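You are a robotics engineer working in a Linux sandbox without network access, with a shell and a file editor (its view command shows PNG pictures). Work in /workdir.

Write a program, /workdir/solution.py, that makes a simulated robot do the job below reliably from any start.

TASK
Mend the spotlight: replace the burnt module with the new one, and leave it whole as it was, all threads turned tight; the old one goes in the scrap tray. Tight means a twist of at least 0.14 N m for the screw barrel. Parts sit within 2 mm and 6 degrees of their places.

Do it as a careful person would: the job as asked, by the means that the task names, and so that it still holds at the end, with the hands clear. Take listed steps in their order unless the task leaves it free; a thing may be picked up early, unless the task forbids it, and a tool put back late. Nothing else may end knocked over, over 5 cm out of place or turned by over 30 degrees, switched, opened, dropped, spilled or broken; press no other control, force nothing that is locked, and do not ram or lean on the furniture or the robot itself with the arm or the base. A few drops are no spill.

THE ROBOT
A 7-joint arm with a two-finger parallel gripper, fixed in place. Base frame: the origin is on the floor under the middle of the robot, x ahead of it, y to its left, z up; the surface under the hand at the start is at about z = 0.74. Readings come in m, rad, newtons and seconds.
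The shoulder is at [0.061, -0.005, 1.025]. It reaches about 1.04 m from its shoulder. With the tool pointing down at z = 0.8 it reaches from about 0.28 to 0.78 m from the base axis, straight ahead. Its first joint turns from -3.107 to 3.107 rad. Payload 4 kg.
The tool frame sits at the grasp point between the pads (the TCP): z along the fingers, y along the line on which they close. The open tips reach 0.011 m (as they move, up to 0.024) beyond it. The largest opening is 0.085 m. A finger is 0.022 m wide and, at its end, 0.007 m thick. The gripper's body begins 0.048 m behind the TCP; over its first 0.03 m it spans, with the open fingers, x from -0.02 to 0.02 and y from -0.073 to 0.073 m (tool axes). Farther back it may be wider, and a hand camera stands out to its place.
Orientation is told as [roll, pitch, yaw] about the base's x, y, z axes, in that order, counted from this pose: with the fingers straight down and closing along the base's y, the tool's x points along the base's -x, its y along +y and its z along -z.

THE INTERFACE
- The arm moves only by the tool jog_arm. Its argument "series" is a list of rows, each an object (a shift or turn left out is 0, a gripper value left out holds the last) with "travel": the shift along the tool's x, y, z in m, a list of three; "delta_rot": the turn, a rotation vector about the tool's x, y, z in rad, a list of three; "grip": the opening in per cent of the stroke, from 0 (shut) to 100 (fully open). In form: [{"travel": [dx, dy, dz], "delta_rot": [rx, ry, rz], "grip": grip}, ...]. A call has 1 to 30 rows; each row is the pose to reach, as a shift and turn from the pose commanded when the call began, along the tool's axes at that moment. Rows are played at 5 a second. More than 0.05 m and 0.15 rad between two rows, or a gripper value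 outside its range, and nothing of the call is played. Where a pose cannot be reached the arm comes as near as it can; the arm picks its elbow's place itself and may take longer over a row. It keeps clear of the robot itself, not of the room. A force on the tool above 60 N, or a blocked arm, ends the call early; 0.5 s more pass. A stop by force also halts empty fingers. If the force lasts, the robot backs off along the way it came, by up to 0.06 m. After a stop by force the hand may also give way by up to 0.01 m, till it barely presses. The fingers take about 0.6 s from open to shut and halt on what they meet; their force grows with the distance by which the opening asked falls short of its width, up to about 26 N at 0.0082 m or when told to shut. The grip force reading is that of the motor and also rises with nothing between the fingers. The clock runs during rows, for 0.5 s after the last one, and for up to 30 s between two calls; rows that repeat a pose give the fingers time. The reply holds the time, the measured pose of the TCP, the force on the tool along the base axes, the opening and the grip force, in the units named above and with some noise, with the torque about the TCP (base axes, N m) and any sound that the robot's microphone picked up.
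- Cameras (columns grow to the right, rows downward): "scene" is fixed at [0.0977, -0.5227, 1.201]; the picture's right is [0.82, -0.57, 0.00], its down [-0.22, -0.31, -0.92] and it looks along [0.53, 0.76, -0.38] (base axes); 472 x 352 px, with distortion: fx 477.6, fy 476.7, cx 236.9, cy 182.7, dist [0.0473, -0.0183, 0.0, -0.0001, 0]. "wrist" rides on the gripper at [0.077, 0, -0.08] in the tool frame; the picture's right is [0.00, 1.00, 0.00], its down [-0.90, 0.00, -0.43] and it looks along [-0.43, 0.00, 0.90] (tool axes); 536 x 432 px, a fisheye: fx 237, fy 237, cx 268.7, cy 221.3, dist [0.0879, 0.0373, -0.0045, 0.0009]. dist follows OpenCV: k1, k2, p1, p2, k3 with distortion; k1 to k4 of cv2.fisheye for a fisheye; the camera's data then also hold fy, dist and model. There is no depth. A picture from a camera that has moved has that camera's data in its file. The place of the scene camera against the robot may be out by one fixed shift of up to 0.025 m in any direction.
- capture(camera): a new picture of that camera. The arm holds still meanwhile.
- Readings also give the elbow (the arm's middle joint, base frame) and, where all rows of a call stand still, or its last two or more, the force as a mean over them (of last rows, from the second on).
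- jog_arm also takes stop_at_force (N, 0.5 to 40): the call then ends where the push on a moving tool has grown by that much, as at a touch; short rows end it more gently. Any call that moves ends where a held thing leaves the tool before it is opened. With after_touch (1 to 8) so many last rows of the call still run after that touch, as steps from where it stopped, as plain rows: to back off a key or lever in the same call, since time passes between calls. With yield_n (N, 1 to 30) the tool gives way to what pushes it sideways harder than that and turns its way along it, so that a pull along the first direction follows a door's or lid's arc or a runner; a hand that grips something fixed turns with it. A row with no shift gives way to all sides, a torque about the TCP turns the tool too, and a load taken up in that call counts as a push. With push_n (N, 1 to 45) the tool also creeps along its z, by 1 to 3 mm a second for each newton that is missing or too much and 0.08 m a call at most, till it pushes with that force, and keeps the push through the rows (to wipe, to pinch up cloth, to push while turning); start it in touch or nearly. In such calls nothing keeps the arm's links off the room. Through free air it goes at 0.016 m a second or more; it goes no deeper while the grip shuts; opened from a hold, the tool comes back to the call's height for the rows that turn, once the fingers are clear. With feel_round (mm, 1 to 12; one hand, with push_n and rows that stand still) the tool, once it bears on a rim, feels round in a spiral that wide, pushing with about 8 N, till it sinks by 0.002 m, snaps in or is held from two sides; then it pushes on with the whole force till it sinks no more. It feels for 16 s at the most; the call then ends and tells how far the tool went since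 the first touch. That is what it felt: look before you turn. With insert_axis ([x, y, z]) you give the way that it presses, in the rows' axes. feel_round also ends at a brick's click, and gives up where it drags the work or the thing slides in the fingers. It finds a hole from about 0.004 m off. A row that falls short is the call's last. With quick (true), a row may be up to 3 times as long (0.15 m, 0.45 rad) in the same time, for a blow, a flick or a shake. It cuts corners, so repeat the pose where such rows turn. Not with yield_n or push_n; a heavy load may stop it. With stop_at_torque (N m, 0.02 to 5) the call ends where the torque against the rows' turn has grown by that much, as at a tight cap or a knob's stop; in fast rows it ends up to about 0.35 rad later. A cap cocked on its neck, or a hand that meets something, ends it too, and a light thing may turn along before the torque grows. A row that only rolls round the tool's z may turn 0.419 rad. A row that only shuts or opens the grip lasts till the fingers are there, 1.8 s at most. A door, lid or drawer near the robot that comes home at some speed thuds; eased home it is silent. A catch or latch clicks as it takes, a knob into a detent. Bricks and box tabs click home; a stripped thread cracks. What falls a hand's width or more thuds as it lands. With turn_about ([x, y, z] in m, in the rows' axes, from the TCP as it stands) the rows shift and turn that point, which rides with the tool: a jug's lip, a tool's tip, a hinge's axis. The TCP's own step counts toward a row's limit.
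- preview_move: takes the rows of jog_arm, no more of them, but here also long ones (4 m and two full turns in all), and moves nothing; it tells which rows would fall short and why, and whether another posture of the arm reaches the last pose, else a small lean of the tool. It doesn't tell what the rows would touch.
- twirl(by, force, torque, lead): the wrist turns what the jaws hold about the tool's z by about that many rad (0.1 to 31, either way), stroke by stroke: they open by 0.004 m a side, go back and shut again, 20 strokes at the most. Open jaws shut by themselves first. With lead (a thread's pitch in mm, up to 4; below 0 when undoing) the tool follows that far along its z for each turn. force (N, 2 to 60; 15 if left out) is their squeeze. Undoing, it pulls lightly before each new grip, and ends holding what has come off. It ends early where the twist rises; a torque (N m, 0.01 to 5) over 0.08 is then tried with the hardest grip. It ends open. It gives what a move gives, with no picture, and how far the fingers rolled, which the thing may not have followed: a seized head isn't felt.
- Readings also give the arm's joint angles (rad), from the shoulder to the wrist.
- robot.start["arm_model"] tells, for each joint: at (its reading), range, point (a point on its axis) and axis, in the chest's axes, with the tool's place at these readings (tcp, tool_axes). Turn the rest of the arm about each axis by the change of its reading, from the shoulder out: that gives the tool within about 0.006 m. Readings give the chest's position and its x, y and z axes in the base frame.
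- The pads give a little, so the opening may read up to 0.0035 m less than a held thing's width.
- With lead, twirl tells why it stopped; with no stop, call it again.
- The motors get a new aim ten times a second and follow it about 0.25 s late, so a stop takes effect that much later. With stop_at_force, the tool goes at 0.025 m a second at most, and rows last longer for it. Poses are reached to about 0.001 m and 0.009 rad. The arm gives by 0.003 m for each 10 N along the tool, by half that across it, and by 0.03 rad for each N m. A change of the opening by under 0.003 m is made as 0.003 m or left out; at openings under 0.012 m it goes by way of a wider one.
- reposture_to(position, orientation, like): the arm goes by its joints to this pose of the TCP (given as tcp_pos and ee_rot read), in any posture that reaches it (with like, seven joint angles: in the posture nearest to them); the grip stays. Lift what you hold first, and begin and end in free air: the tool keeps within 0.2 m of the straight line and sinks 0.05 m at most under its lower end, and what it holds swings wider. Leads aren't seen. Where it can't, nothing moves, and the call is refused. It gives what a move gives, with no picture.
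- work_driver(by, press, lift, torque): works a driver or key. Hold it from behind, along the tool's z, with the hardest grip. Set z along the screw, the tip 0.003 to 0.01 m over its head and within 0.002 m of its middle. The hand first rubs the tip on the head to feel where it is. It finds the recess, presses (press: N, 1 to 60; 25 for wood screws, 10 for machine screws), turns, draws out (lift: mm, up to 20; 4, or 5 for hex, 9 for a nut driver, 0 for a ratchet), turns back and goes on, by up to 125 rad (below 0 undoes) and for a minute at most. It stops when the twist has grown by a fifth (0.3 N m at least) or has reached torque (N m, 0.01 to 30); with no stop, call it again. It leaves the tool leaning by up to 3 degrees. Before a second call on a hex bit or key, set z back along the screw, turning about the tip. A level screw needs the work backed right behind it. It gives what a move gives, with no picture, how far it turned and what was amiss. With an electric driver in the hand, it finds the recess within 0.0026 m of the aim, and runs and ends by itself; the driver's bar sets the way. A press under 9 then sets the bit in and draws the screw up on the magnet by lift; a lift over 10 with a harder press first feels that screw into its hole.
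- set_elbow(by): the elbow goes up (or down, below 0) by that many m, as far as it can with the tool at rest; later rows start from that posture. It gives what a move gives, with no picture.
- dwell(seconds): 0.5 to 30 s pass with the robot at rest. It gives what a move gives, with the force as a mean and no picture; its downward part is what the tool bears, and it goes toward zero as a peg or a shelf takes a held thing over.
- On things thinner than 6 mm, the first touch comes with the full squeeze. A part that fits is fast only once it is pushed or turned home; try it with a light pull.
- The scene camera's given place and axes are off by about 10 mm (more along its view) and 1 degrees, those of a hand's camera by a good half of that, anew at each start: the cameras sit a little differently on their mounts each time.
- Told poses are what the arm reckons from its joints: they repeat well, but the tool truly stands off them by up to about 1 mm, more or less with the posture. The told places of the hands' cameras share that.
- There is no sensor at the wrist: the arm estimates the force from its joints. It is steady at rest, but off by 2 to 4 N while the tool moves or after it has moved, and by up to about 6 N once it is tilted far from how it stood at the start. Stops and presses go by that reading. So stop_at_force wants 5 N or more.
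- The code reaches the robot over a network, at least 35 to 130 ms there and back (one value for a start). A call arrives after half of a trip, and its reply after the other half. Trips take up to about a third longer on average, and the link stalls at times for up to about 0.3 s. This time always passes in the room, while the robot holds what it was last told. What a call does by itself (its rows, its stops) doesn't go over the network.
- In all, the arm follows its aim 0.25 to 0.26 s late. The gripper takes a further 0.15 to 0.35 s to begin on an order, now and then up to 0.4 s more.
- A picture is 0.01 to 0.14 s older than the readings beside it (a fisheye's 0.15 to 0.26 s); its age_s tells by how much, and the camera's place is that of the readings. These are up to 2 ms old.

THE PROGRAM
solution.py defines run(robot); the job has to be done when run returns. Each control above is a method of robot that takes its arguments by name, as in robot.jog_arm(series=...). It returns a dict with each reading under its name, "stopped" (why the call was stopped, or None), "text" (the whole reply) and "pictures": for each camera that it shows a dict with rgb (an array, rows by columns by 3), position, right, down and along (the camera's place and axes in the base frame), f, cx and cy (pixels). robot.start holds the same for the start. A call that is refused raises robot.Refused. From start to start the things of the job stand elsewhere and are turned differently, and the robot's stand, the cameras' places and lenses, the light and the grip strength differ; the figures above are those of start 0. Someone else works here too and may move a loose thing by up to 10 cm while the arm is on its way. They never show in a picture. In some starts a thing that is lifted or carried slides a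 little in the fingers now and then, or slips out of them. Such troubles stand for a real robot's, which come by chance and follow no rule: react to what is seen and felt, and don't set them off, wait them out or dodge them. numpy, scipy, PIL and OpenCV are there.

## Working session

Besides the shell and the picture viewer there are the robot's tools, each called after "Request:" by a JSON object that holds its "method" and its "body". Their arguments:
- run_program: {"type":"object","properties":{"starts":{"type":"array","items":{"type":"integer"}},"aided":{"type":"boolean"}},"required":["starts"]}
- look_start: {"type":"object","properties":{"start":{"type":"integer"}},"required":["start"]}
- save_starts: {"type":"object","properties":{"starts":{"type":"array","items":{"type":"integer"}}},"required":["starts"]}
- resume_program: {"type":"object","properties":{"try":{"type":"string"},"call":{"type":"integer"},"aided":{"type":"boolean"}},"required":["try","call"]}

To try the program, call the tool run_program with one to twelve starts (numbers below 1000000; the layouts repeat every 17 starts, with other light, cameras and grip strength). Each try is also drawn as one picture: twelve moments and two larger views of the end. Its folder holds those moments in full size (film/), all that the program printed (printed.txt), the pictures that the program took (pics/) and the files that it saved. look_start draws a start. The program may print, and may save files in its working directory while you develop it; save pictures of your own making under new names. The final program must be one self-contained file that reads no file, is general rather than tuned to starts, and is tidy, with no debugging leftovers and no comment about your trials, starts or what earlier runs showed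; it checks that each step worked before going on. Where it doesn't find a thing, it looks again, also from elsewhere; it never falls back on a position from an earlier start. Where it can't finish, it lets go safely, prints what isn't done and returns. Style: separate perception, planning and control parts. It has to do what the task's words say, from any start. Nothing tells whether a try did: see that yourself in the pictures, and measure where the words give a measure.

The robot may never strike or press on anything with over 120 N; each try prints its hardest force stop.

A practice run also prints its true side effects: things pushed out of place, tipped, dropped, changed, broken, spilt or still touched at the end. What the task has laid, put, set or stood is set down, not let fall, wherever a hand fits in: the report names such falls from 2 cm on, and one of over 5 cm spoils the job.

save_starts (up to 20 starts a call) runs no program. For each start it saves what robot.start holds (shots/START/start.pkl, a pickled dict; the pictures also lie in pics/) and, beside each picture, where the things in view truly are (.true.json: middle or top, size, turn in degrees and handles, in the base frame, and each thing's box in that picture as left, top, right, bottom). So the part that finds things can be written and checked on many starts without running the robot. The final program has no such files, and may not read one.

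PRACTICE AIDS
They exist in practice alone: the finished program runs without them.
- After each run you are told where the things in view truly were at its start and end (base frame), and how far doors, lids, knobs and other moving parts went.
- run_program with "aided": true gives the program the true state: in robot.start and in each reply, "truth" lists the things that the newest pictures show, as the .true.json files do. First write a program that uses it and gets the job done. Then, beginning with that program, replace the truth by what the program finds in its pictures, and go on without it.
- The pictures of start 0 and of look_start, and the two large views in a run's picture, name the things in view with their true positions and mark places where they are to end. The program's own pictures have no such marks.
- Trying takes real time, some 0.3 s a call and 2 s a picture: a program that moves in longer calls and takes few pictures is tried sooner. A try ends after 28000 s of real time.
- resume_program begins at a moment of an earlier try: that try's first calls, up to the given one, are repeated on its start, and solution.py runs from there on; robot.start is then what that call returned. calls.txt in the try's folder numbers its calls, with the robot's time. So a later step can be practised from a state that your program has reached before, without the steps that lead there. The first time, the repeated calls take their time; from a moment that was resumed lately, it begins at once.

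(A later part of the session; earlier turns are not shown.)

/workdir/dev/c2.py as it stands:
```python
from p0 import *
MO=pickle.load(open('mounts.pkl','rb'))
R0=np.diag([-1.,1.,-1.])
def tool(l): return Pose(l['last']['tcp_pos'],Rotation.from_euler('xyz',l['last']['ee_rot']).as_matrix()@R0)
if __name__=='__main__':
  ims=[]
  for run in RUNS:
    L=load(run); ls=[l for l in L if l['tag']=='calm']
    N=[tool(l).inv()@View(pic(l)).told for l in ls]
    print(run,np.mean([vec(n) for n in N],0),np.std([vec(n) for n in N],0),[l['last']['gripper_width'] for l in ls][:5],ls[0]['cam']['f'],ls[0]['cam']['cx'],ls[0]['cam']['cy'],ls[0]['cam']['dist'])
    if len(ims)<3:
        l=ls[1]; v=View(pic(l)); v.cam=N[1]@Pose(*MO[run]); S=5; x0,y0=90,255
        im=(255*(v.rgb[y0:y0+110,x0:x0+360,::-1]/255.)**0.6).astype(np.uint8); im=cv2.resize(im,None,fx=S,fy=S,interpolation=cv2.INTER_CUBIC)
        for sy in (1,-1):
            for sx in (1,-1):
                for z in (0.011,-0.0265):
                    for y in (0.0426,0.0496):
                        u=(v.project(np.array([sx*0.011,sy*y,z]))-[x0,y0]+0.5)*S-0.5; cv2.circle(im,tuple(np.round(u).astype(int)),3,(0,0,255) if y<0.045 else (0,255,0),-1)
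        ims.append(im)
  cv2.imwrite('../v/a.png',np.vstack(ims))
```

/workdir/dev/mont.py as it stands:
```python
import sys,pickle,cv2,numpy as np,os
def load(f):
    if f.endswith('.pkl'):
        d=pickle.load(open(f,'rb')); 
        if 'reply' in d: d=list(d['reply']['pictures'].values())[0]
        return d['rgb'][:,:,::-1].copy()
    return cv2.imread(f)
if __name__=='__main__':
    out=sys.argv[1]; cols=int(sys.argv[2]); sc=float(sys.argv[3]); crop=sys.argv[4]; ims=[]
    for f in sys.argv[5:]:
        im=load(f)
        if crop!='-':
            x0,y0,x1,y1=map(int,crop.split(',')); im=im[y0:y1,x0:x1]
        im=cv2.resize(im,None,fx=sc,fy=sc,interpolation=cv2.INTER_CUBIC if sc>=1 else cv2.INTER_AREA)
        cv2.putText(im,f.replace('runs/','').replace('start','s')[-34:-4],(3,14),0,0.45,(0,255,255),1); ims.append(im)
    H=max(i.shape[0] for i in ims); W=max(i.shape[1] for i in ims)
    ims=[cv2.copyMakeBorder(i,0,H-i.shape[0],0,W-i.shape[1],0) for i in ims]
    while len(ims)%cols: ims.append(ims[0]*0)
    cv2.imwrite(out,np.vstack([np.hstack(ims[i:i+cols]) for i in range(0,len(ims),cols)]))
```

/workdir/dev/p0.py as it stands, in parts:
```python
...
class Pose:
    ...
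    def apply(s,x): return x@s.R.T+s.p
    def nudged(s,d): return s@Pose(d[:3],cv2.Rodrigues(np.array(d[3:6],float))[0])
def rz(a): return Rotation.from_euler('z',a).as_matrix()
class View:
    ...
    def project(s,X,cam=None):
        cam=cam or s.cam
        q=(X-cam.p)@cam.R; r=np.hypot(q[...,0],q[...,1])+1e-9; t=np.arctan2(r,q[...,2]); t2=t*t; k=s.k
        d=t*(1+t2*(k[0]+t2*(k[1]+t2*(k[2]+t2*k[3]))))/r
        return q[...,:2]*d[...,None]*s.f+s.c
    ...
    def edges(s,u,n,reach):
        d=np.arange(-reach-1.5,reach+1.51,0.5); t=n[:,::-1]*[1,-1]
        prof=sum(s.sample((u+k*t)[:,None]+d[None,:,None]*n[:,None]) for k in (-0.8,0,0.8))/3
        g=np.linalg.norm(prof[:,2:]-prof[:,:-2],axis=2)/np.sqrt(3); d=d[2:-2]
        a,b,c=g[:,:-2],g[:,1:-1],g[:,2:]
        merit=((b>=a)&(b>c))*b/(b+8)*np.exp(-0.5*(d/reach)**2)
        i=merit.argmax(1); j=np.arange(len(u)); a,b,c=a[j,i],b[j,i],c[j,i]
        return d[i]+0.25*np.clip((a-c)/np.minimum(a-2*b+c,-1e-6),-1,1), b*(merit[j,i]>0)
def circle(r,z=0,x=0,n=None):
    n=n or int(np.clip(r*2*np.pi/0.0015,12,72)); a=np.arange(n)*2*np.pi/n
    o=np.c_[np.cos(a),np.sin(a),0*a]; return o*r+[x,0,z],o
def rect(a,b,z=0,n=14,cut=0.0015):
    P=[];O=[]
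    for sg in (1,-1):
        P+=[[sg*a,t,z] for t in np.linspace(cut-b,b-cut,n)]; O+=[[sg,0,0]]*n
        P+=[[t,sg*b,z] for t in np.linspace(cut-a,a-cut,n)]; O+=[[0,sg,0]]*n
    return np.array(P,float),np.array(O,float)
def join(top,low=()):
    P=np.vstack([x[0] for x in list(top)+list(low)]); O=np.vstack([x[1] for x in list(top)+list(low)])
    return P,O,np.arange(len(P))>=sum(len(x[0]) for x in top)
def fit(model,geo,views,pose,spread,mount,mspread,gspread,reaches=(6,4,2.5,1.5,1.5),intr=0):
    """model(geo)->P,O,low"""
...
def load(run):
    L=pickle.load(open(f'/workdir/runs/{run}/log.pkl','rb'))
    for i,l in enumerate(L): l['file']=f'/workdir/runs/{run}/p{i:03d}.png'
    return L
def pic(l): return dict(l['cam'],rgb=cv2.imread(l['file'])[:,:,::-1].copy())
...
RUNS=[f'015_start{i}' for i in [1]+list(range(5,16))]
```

View /workdir/v/a.png

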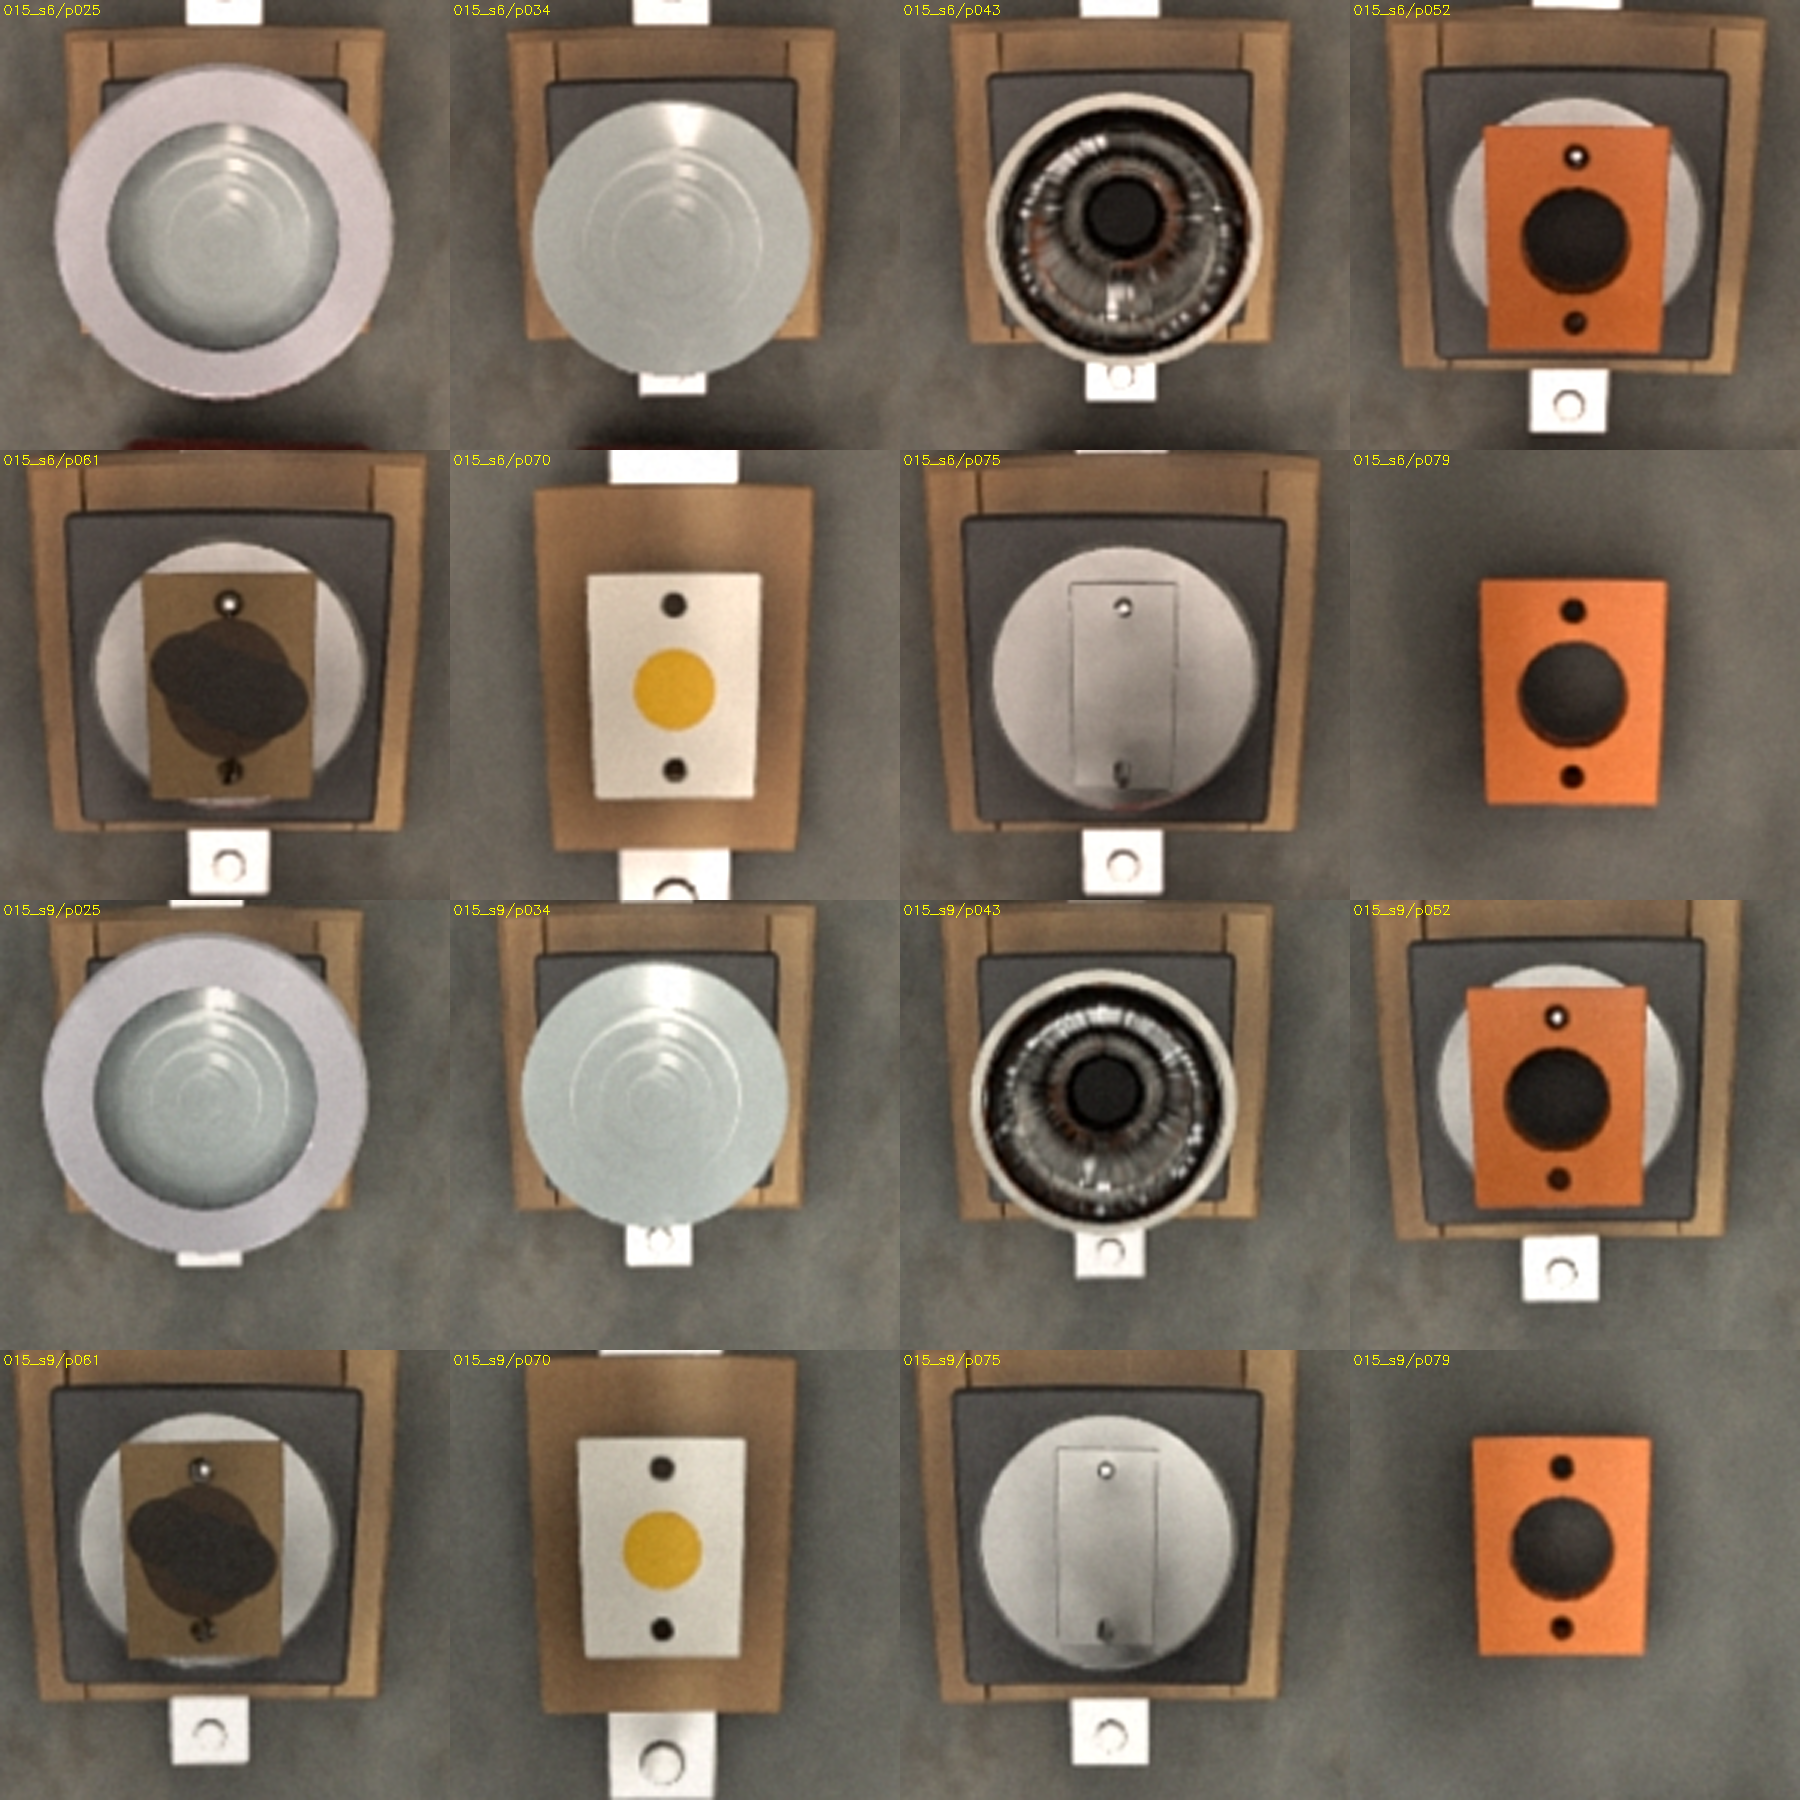

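```bash
cd /workdir/dev && cat > c4.py <<'EOF'
from c2 import *
import p0
MOD={
'screw barrel':(lambda g: join([circle(g[0],g[3]),circle(g[1])],[circle(g[2],-0.066)]),[0.029,0.0197,0.029,-0.0005],0.862,0.066),
'frosted lens':(lambda g: join([circle(g[0])],[circle(g[1],g[2])]),[0.0235,0.0235,-0.009],0.858,0.013),
'reflector cup':(lambda g: join([circle(g[0]),circle(g[1])]),[0.023,0.021],0.849,0.031),
'module clamp':(lambda g: join([rect(g[0],g[1]),circle(g[2]),circle(g[3],0,0.014),circle(g[3],0,-0.014)],[rect(g[0],g[1],-0.009)]),[0.019,0.015,0.009,0.002],0.825,0.009),
'burnt module':(lambda g: join([rect(g[0],g[1])],[rect(g[0],g[1],-0.003)]),[0.019,0.014],0.816,0.003),
'body':(lambda g: join([circle(g[0]),rect(g[1],g[2],g[3],cut=0.004)]),[0.024,0.031,0.031,-0.008],0.803,0),
}
for name,(model,g,top,h) in MOD.items():
  print(name); A=[]
  for run in RUNS:
    L=load(run); m=Pose(*MO[run]); T={}
    for l in L: T.setdefault(l['tag'],l)
    c=np.array(T['screw barrel:above']['truth']['screw barrel']['centre']); c[2]=0.862
    r=fit(MOD['screw barrel'][0],np.array(MOD['screw barrel'][1]),[View(pic(T['screw barrel:'+t])) for t in ('above','hover')],Pose(c,rz(-np.pi/2)),[.003]*3+[0]*3,m,[0]*6,0)
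    p=r['pose'].p+[0,0,top-0.862]; c[2]=top
    tags=[name+':'+t for t in ('above','hover')] if name!='body' else ['module:seat','burnt module:lifted','burnt module:high']
    if not all(t in T for t in tags) or (run=='015_start10' and name!='screw barrel'): continue
    r=fit(model,np.array(g),[View(pic(T[t])) for t in tags],Pose(p,rz(-np.pi/2)),[.003]*3+[0,0,0.03],m,[0]*6,0.001,reaches=(3,2,1.5,1.5))
    A.append(np.r_[(r['pose'].p-c)*1000,(r['pose'].p-p)*1000,r['geo']*1000]); print('  ',run,A[-1].round(2),r['sup'].round(2),r['med'].round(2))
  print('  mean',np.median(A,0).round(2),'\n  std ',np.std(A,0).round(2))
EOF
python3 c4.py
```

```text
screw barrel
   015_start1 [-0.33 -0.24 -0.66 -0.09  0.28  1.38 28.51 19.45 29.   -0.95] [0.95 0.81] [0.17 0.15]
   015_start5 [ 0.44 -1.32 -0.15  0.02  0.23  1.23 27.8  19.47 29.04  0.45] [0.83 0.97] [0.17 0.15]
   015_start6 [-0.39 -0.21  0.94  0.01  0.55  2.02 27.62 19.24 28.8   0.51] [0.84 0.97] [0.18 0.17]
   015_start7 [-0.72 -0.47  0.18  0.08  0.25  1.28 27.81 19.43 29.06  0.41] [0.82 0.98] [0.27 0.27]
   015_start8 [-0.55 -1.57 -3.11 -0.02  0.18  0.97 28.06 19.52 29.    0.56] [0.88 0.88] [0.24 0.27]
   015_start9 [ 0.11  0.16 -0.6  -0.03  0.3   1.4  28.24 19.46 29.    0.01] [0.95 0.8 ] [0.21 0.41]
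   015_start10 [ 0.97  0.16 -1.07 -0.13  0.13  1.32 27.86 19.47 29.    0.5 ] [0.84 0.94] [0.34 0.23]
   015_start11 [ 0.07  0.38  0.23 -0.05  0.4   1.49 27.98 19.41 28.98  0.4 ] [0.91 0.97] [0.18 0.2 ]
   015_start12 [ 0.2  -0.02  0.95 -0.1   0.36  1.76 27.69 19.34 29.    0.45] [0.9  0.96] [0.34 0.2 ]
   015_start13 [ 0.52  0.42  0.13 -0.08  0.27  1.57 27.7  19.4  29.    0.29] [0.87 0.97] [0.24 0.12]
   015_start14 [ 0.03  0.58 -0.55 -0.03  0.41  1.54 27.85 19.4  29.12  0.37] [0.91 0.95] [0.18 0.18]
   015_start15 [-0.09 -1.19 -0.67 -0.03  0.25  1.37 28.65 19.44 29.   -1.38] [0.97 0.83] [0.15 0.18]
  mean [ 0.05 -0.12 -0.35 -0.03  0.27  1.39 27.86 19.43 29.    0.41] 
  std  [0.46 0.69 1.03 0.06 0.11 0.25 0.32 0.07 0.07 0.6 ]
frosted lens
   015_start1 [ 0.06  0.03 -0.08  0.3   0.54  1.97 23.23 23.38 -9.08] [1.   0.97] [0.19 0.16]
   015_start5 [ 0.07 -0.24  1.19 -0.35  1.31  2.57 23.21 23.46 -8.85] [1.   0.93] [0.07 0.09]
   015_start6 [ -0.22  -0.39  -0.03   0.19   0.36   1.05  23.38  25.83 -10.25] [0.99 0.97] [0.1  0.13]
   015_start7 [-0.96  0.09  0.08 -0.16  0.82  1.18 23.36 25.06 -9.85] [0.96 0.87] [0.14 0.16]
   015_start8 [  0.05  -0.85  -0.85   0.57   0.9    3.23  23.14  25.54 -10.  ] [0.96 0.95] [0.14 0.1 ]
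   015_start9 [-0.47 -0.69  0.34 -0.6  -0.55  2.34 23.23 25.45 -9.93] [0.96 0.98] [0.16 0.15]
   015_start11 [ -0.3    0.34   0.37  -0.41   0.35   1.62  23.35  25.66 -10.23] [0.99 0.95] [0.13 0.12]
   015_start12 [ 0.39  0.02  0.92  0.08  0.4   1.73 23.26 25.52 -9.76] [0.94 1.  ] [0.12 0.11]
   015_start13 [  0.27   0.53   0.43  -0.33   0.38   1.87  23.26  25.32 -10.04] [0.94 0.97] [0.12 0.1 ]
   015_start14 [  0.33  -1.32  -2.21   0.27  -1.49  -0.12  23.61  26.21 -10.47] [0.97 0.95] [0.32 0.29]
   015_start15 [ -0.5   -1.24  -0.48  -0.44   0.2    1.56  23.32  25.48 -10.03] [0.94 0.97] [0.17 0.14]
  mean [  0.05  -0.24   0.08  -0.16   0.38   1.73  23.26  25.48 -10.  ] 
  std  [0.4  0.59 0.88 0.36 0.72 0.83 0.12 0.87 0.47]
reflector cup
   015_start1 [ 0.27 -0.15 -2.04  0.51  0.36  0.   23.33 21.27] [0.98 0.55] [0.1  0.74]
   015_start5 [ 0.24 -0.59  0.82 -0.18  0.96  2.2  23.03 20.95] [0.97 0.97] [0.11 0.1 ]
   015_start6 [ 0.35  0.17  1.2   0.76  0.93  2.28 22.88 20.78] [1.   0.99] [0.12 0.14]
   015_start7 [-0.73  0.56  1.33  0.07  1.28  2.43 22.85 20.78] [0.99 0.97] [0.12 0.16]
   015_start8 [ 0.38 -0.91 -1.21  0.9   0.84  2.88 23.01 20.8 ] [0.94 0.95] [0.18 0.31]
   015_start9 [-0.38 -0.7  -0.09 -0.51 -0.57  1.91 23.05 20.92] [0.96 0.99] [0.15 0.17]
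   015_start11 [-0.23  0.35  0.4  -0.35  0.37  1.65 23.12 20.85] [0.97 0.98] [0.12 0.18]
   015_start12 [ 0.1  -0.08  0.76 -0.2   0.29  1.58 23.09 20.91] [0.95 0.99] [0.13 0.13]
   015_start13 [ 0.29  0.21 -0.05 -0.32  0.06  1.38 23.08 21.06] [0.98 0.99] [0.19 0.22]
   015_start14 [-0.32 -0.13 -1.71 -0.38 -0.3   0.38 23.23 21.08] [1.   0.98] [0.1  0.09]
   015_start15 [-0.48 -1.18 -0.93 -0.41  0.26  1.11 23.17 21.12] [0.91 0.98] [0.22 0.23]
  mean [ 0.1  -0.13 -0.05 -0.2   0.36  1.65 23.08 20.92] 
  std  [0.37 0.53 1.12 0.48 0.53 0.83 0.13 0.15]
module clamp
   015_start1 [ 0.15 -0.21 -0.61  0.39  0.3   1.43 18.98 14.93  9.17  2.07] [0.99 0.99] [0.14 0.14]
   015_start5 [ 0.17 -0.71  0.37 -0.24  0.84  1.75 19.07 15.11  9.13  2.11] [0.95 0.48] [0.19 0.89]
   015_start6 [-0.03 -0.4  -0.38  0.37  0.36  0.7  19.13 14.97  9.16  2.04] [1.   0.95] [0.13 0.18]
   015_start7 [-0.63  0.31  0.72  0.18  1.03  1.82 18.92 14.86  9.1   2.05] [0.98 0.98] [0.13 0.13]
   015_start8 [-0.07 -0.79 -0.8   0.45  0.96  3.29 18.79 14.79  9.    2.01] [0.99 0.96] [0.22 0.21]
   015_start9 [-0.07 -0.56 -0.1  -0.21 -0.42  1.9  18.99 14.9   9.1   2.05] [0.97 0.95] [0.15 0.14]
   015_start11 [ 0.11  0.4   0.39 -0.01  0.42  1.65 19.04 14.9   9.05  2.01] [0.97 0.97] [0.18 0.18]
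   015_start12 [ 0.12  0.15  0.07 -0.18  0.53  0.88 19.06 14.93  9.09  2.01] [0.98 0.94] [0.22 0.26]
   015_start13 [ 0.42 -0.1   0.12 -0.19 -0.25  1.56 19.03 14.97  9.18  2.1 ] [1.   0.97] [0.2  0.32]
   015_start14 [-0.25  0.28  0.35 -0.31  0.12  2.44 18.84 14.8   9.02  2.  ] [1.   0.95] [0.14 0.21]
   015_start15 [-0.27 -1.01 -0.05 -0.21  0.43  2.   18.95 14.93  9.1   2.08] [0.99 0.94] [0.18 0.25]
  mean [-0.03 -0.21  0.07 -0.18  0.42  1.75 18.99 14.93  9.1   2.05] 
  std  [0.27 0.47 0.44 0.28 0.44 0.67 0.1  0.08 0.06 0.04]
burnt module
   015_start1 [-0.03 -0.33 -0.92  0.21  0.18  1.13 18.95 13.98] [0.96 0.97] [0.24 0.2 ]
   015_start5 [ 0.65 -0.99  0.3   0.23  0.56  1.68 18.93 13.91] [0.96 0.94] [0.11 0.14]
   015_start6 [ 0.15 -0.12  1.11  0.56  0.64  2.2  18.76 13.76] [0.96 0.97] [0.2  0.24]
   015_start7 [-0.41  0.47  1.01  0.39  1.2   2.11 18.78 13.8 ] [0.98 0.94] [0.16 0.16]
   015_start8 [-0.21 -1.29 -2.67  0.31  0.45  1.41 19.01 13.93] [0.95 0.96] [0.13 0.13]
   015_start9 [-0.73  0.01 -0.47 -0.86  0.15  1.53 18.94 13.9 ] [0.93 0.99] [0.14 0.17]
   015_start11 [-0.17  0.26 -0.56 -0.29  0.28  0.7  19.05 13.96] [0.95 0.97] [0.16 0.21]
   015_start12 [ 0.96  0.18  0.96  0.65  0.56  1.78 18.79 13.84] [0.93 0.87] [0.23 0.22]
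   015_start13 [ 0.23  0.51  0.1  -0.38  0.36  1.54 18.94 13.95] [0.93 0.96] [0.13 0.07]
   015_start14 [-0.88 -0.19 -0.47 -0.94 -0.35  1.61 18.82 13.85] [0.95 0.91] [0.1  0.24]
   015_start15 [-0.99 -1.11 -0.69 -0.93  0.33  1.36 19.   13.99] [0.93 0.96] [0.1  0.08]
  mean [-0.17 -0.12 -0.47  0.21  0.36  1.54 18.94 13.91] 
  std  [0.58 0.61 1.04 0.58 0.36 0.4  0.1  0.07]
body
   015_start1 [-0.14 -0.47  0.39  0.1   0.05  2.44 24.17 30.4  30.53 -7.7 ] [0.87 0.73 0.7 ] [0.45 0.34 0.6 ]
   015_start5 [ 0.04 -1.68 -0.39 -0.38 -0.13  0.99 24.44 31.27 30.52 -5.96] [0.9  0.68 0.88] [0.12 0.21 0.32]
   015_start6 [ 0.08 -0.49  1.3   0.49  0.26  2.38 24.16 30.76 30.44 -7.33] [0.85 0.72 0.84] [0.2  0.45 0.24]
   015_start7 [-0.34 -0.28  0.95  0.46  0.44  2.05 24.25 30.04 30.81 -8.8 ] [1.   0.7  0.44] [0.3  0.22 0.79]
   015_start8 [-0.28 -1.23 -0.83  0.25  0.52  3.26 24.11 30.2  30.4  -7.36] [0.92 0.68 0.86] [0.21 0.35 0.15]
   015_start9 [-0.24  0.12  0.68 -0.37  0.26  2.68 24.09 30.35 30.39 -7.15] [0.91 0.72 0.82] [0.17 0.14 0.22]
   015_start11 [ 0.35  0.25  0.48  0.23  0.27  1.74 24.29 30.64 30.47 -6.8 ] [0.87 0.69 0.95] [0.24 0.21 0.19]
   015_start12 [ 0.7  -0.47  0.73  0.4  -0.09  1.55 24.25 30.46 30.65 -7.72] [0.95 0.63 0.8 ] [0.15 0.23 0.34]
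   015_start13 [ 0.3   0.49  1.69 -0.31  0.33  3.12 23.98 30.26 30.33 -7.18] [0.93 0.68 0.83] [0.21 0.27 0.21]
   015_start14 [-0.54 -0.04  0.4  -0.6  -0.2   2.48 24.04 30.51 30.19 -6.33] [0.79 0.73 0.97] [0.49 0.28 0.22]
   015_start15 [-0.66 -1.17  0.94 -0.6   0.27  2.98 23.96 30.12 30.17 -6.58] [0.97 0.68 0.63] [0.09 0.2  0.58]
  mean [-0.14 -0.47  0.68  0.1   0.26  2.44 24.16 30.4  30.44 -7.18] 
  std  [0.39 0.64 0.68 0.41 0.23 0.67 0.14 0.33 0.18 0.74]
```

```bash
cd /workdir/dev && cat > c5.py <<'EOF'
from c2 import *
from scipy.optimize import least_squares
a=np.arcsin(0.4300); NOM=Pose([0.077,0,-0.0798],np.column_stack([[0,1,0],[-np.cos(a),0,-np.sin(a)],[-np.sin(a),0,np.cos(a)]]))
G0=np.array([((9.3,44.2,10),(9.4,48,10)),((10,49.7,7),(10.5,49.5,1)),((6,42.4,11),(-6,42.4,11)),((-11,42.6,3),(-11,42.6,-20)),((11,43.8,5),(11,43.8,-23))]).ravel()
def pts(g):
    P=[];T=[]
    for s in (1,-1):
        for (a,b),n in zip(g.reshape(-1,2,3),(8,6,10,16)):
            a=np.array(a)*[1,s,1]/1000;b=np.array(b)*[1,s,1]/1000
            P+=list(np.linspace(a,b,n)); T+=[(b-a)/np.linalg.norm(b-a)]*n
    return np.array(P),np.array(T)
D=[]
for run in RUNS:
    L=load(run); ls=[l for l in L if l['tag']=='calm']; D.append((run,[View(pic(ls[i])) for i in (1,4,7)],Pose(*MO[run])))
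X=np.zeros((12,6)); g=G0.copy(); ng=len(g)
def cam(m,x): return Pose().nudged(x/1000)@NOM@m
for reach in (4,3,2,1.5):
    M=[]; P,T=pts(g)
    for k,(run,V,m) in enumerate(D):
        for v in V:
            u=v.project(P,cam(m,X[k])); t=v.project(P+1e-4*T,cam(m,X[k]))-u; n=t[:,::-1]*[1,-1]; n/=np.linalg.norm(n,axis=1)[:,None]
            d,s=v.edges(u,n,reach); M.append((k,v,m,n,u+d[:,None]*n))
    def f(p):
        P=pts(p[:ng])[0]; X=p[ng:].reshape(12,6)
        return np.r_[np.concatenate([((v.project(P,cam(m,X[k]))-q)*n).sum(1) for k,v,m,n,q in M]),0.02*X[:,:3].ravel(),0.01*X[:,3:].ravel(),X.mean(0)*30,(p[:ng]-G0)*0.1]
    s=least_squares(f,np.r_[g,X.ravel()],loss='soft_l1',f_scale=0.4); g=s.x[:ng]; X=s.x[ng:].reshape(12,6)
print(g.reshape(-1,6).round(2),np.median(np.abs(s.fun)))
print(X, X.mean(0),X.std(0))
EOF
python3 c5.py; cd ..; python3 dev/mont.py v/a.png 3 4 195,175,345,325 runs/015_start6/p0{26,35,44}.png runs/015_start9/p0{33,40,49}.png
```

```text
[[  9.83  44.06   9.27  10.34  47.82   8.8 ]
 [ 10.95  49.21   6.97  10.62  49.57   1.08]
 [  5.71  42.92  11.71  -6.43  42.8   11.46]
 [-11.04  42.76   3.25 -10.6   42.52 -20.04]
 [ 11.    43.8    5.    11.    43.8  -23.  ]] 0.09003858773684134
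[[-0.146 -0.024 -0.146 -0.73  -3.181  0.015]
 [-0.086  0.013  0.198 -3.852 -0.211 -0.487]
 [ 0.019  0.098  0.285  3.022 -0.703  2.088]
 [ 0.314  0.283  0.165  2.253 -0.997 -1.309]
 [ 0.159  0.36  -0.248  1.801  3.129  0.464]
 [ 0.044  0.061  0.403 -3.971  0.957 -3.575]
 [-0.178 -0.077 -0.471 -0.296 -1.996  5.451]
 [-0.326 -0.025  0.346  0.722  8.332 -1.725]
 [ 0.249  0.21   0.688 -0.538  0.228 -3.742]
 [-0.16   0.04   0.044  0.842 -2.669 -0.145]
 [-0.072  0.013 -0.873  1.037  3.951  2.894]
 [ 0.182  0.061 -0.39  -0.12  -6.842 -0.148]] [-0.     0.084  0.     0.014 -0.    -0.018] [0.187 0.127 0.421 2.067 3.712 2.49 ]
```

View /workdir/v/a.png

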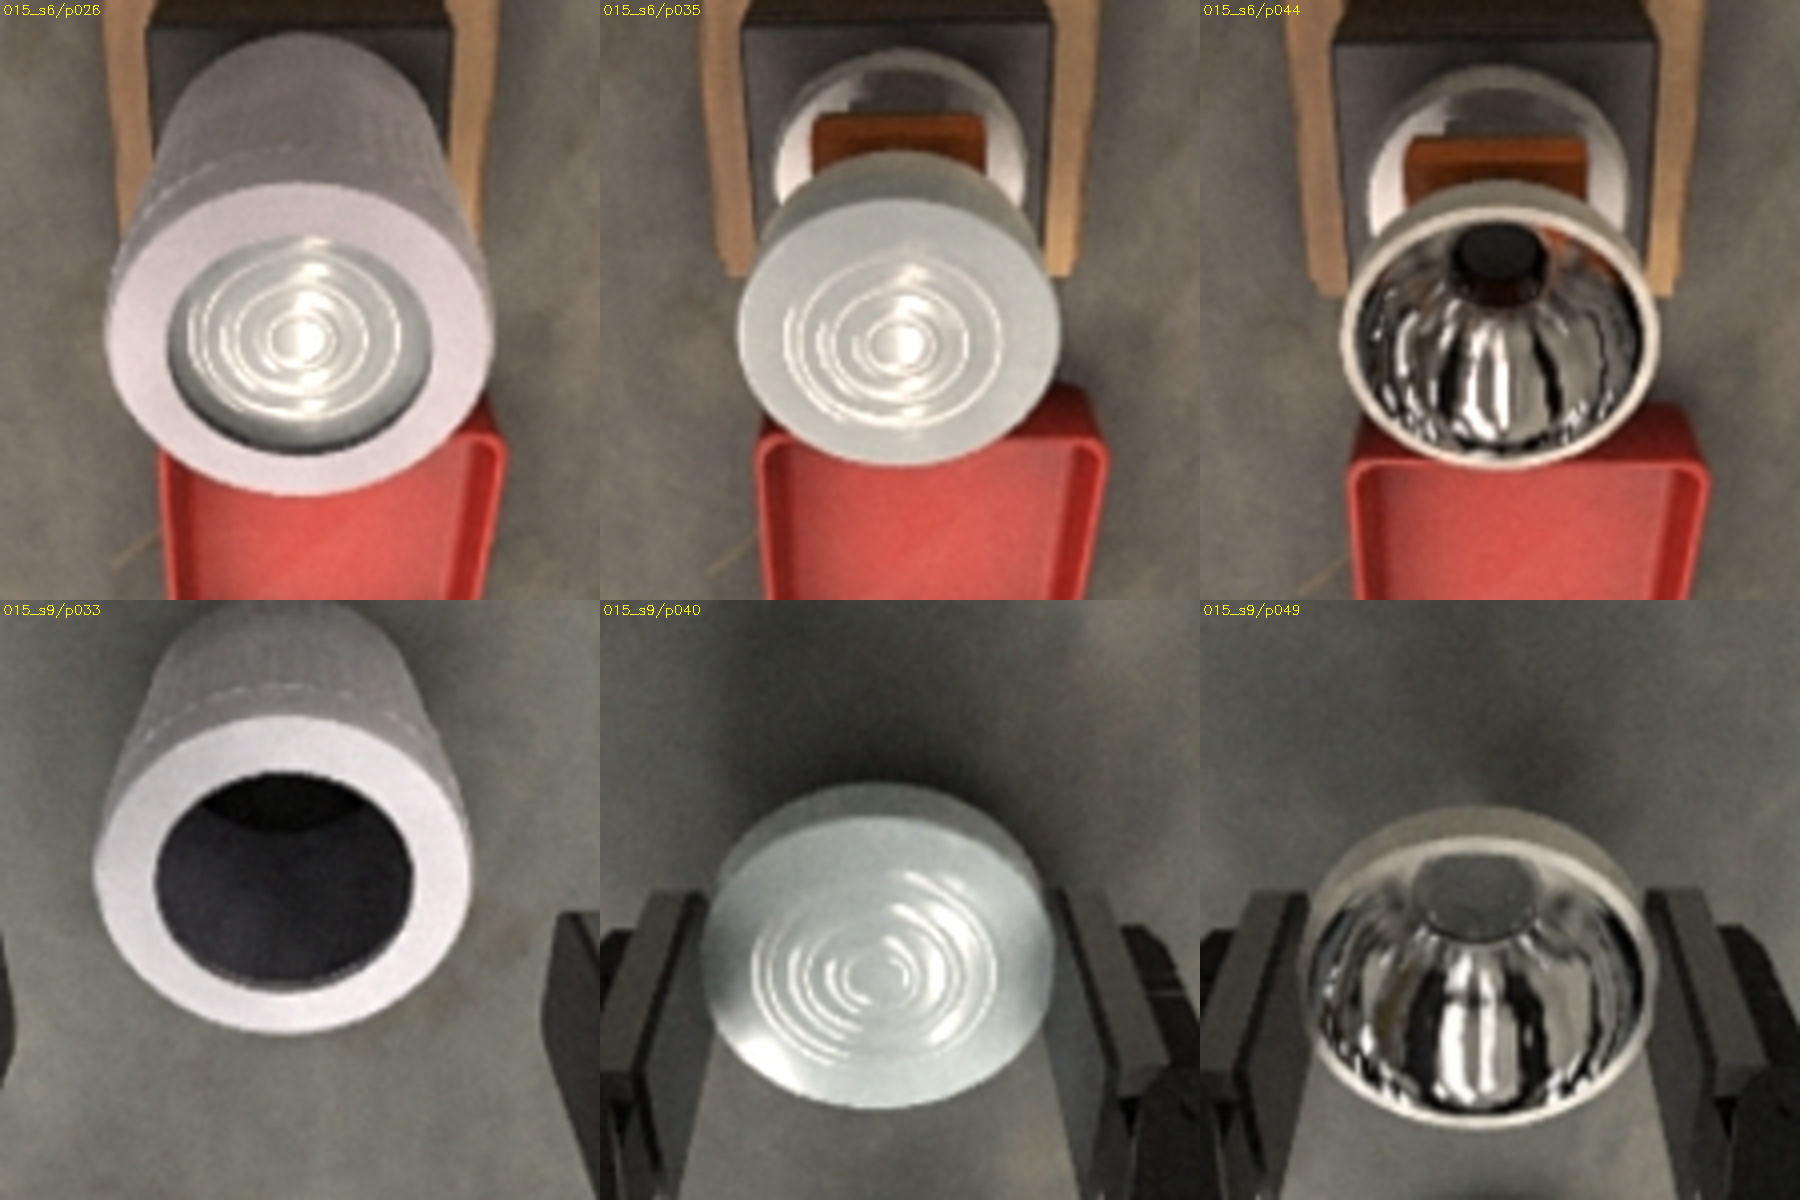

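```bash
cd /workdir/dev && cat > c6.py <<'EOF'
from c2 import *
ring=lambda r,n=8:[(r*np.cos(a),r*np.sin(a),0) for a in np.arange(n)*2*np.pi/n]
cor=lambda a,b:[(x*a,y*b,0) for x in(1,-1) for y in (1,-1)]
PR={'screw barrel':ring(0.024),'frosted lens':ring(0.018)+ring(0.008,4),'module clamp':cor(0.013,0.01),'burnt module':cor(0.015,0.01),'module':ring(0.002,4),'module ':cor(0.013,0.009),'scrap tray':cor(0.02,0.015),'reflector cup':ring(0.018)+ring(0.008,4)}
S={k:[] for k in PR}; TB=[]
for run in RUNS:
    if run in('015_start10','015_start15'): continue
    L=load(run); m=Pose(*MO[run])
    for l in L[2:]:
        if 'lost' in l['tag']: continue
        v=None
        for k in PR:
            n=k.strip(); t=l['truth'].get(n)
            if t is None or t.get('tilt',0)>3: continue
            if not(l['tag'].startswith(n+':') or (l['tag'] in('survey',) and n in('screw barrel','module','scrap tray')) or (l['tag']=='calm' and n=='module') or (n=='scrap tray' and l['tag'] in('burnt module:seat','screw barrel:above'))): continue
            if v is None: v=View(pic(l)); v.cam=v.told@m; hsv=cv2.cvtColor(v.img/255,cv2.COLOR_RGB2HSV); med=np.median(hsv[20:250,100:440].reshape(-1,3),0); TB.append(med)
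            p=np.array(t.get('centre',t.get('top')),float)
            if 'foot_top_z' in t: p[2]=t['foot_top_z'][1]
            u=v.project(Pose(p,rz(np.radians(t['yaw']))).apply(np.array(PR[k]))).round().astype(int)
            if u.min()<0 or u[:,0].max()>535 or u[:,1].max()>400: continue
            c=hsv[u[:,1],u[:,0]].copy(); c[:,0]=(c[:,0]+90)%360-90; S[k]+=list(np.c_[c,c[:,2]/med[2]])
for k in S: print(k,len(S[k]),'\n',np.percentile(S[k],[0.3,2,25,50,75,98,99.7],axis=0).T)
print(np.percentile(TB,[0,2,50,98,100],axis=0).T)
EOF
python3 c6.py; cd ..; python3 dev/mont.py v/a.png 4 0.85 - runs/015_start{1,5,6,7,8,9,10,11,12,13,14,15}/p002.png runs/015_start{1,5,7,8}/p066.png
```

```text
screw barrel 872 
 [[-86.538 -60.041 -11.805   8.701  19.189 229.54  264.738]
 [  0.      0.003   0.025   0.046   0.091   0.179   0.188]
 [  0.285   0.327   0.479   0.719   0.847   1.      1.   ]
 [  0.808   0.832   1.122   1.751   1.986   2.302   2.347]]
frosted lens 1188 
 [[-25.216  29.203  41.288  85.038 126.604 197.216 200.555]
 [  0.      0.004   0.035   0.045   0.089   0.156   0.17 ]
 [  0.334   0.4     0.601   0.722   0.832   0.999   1.   ]
 [  0.945   1.026   1.555   1.793   2.02    2.57    2.739]]
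module clamp 720 
 [[17.844 18.194 19.487 20.162 20.999 23.012 25.672]
 [ 0.482  0.506  0.604  0.639  0.671  0.756  0.787]
 [ 0.376  0.428  0.607  0.724  0.826  0.998  1.   ]
 [ 1.08   1.13   1.596  1.834  2.085  2.503  2.626]]
burnt module 360 
 [[27.954 28.32  30.959 32.542 33.57  36.002 36.735]
 [ 0.298  0.315  0.397  0.426  0.456  0.528  0.541]
 [ 0.217  0.259  0.364  0.439  0.504  0.592  0.618]
 [ 0.634  0.668  0.918  1.104  1.201  1.378  1.438]]
module 812 
 [[34.933 35.652 39.495 41.455 43.193 53.743 59.788]
 [ 0.565  0.58   0.671  0.704  0.783  0.851  0.87 ]
 [ 0.459  0.517  0.685  0.818  0.941  1.     1.   ]
 [ 1.42   1.466  1.695  1.945  2.154  2.557  2.84 ]]
module  812 
 [[-74.842  26.219  35.95   41.772  50.055 170.549 241.965]
 [  0.      0.001   0.071   0.102   0.128   0.226   0.258]
 [  0.414   0.487   0.738   0.864   0.98    1.      1.   ]
 [  1.183   1.271   1.834   2.021   2.21    2.573   2.876]]
scrap tray 124 
 [[ 0.469  0.826  3.913  4.435  4.789 29.083 45.609]
 [ 0.181  0.256  0.567  0.595  0.633  0.704  0.732]
 [ 0.049  0.155  0.626  0.735  0.806  0.939  0.983]
 [ 0.106  0.34   1.423  1.64   1.883  2.009  2.031]]
reflector cup 1188 
 [[ 12.147  19.875  30.983  40.077  51.301 192.265 205.029]
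 [  0.003   0.017   0.066   0.113   0.188   0.538   0.841]
 [  0.035   0.064   0.253   0.35    0.497   0.941   0.998]
 [  0.09    0.166   0.629   0.86    1.242   2.285   2.555]]
[[  5.053  30.667  45.597 148.316 156.201]
 [  0.035   0.037   0.116   0.242   0.545]
 [  0.28    0.319   0.405   0.505   0.553]]
```

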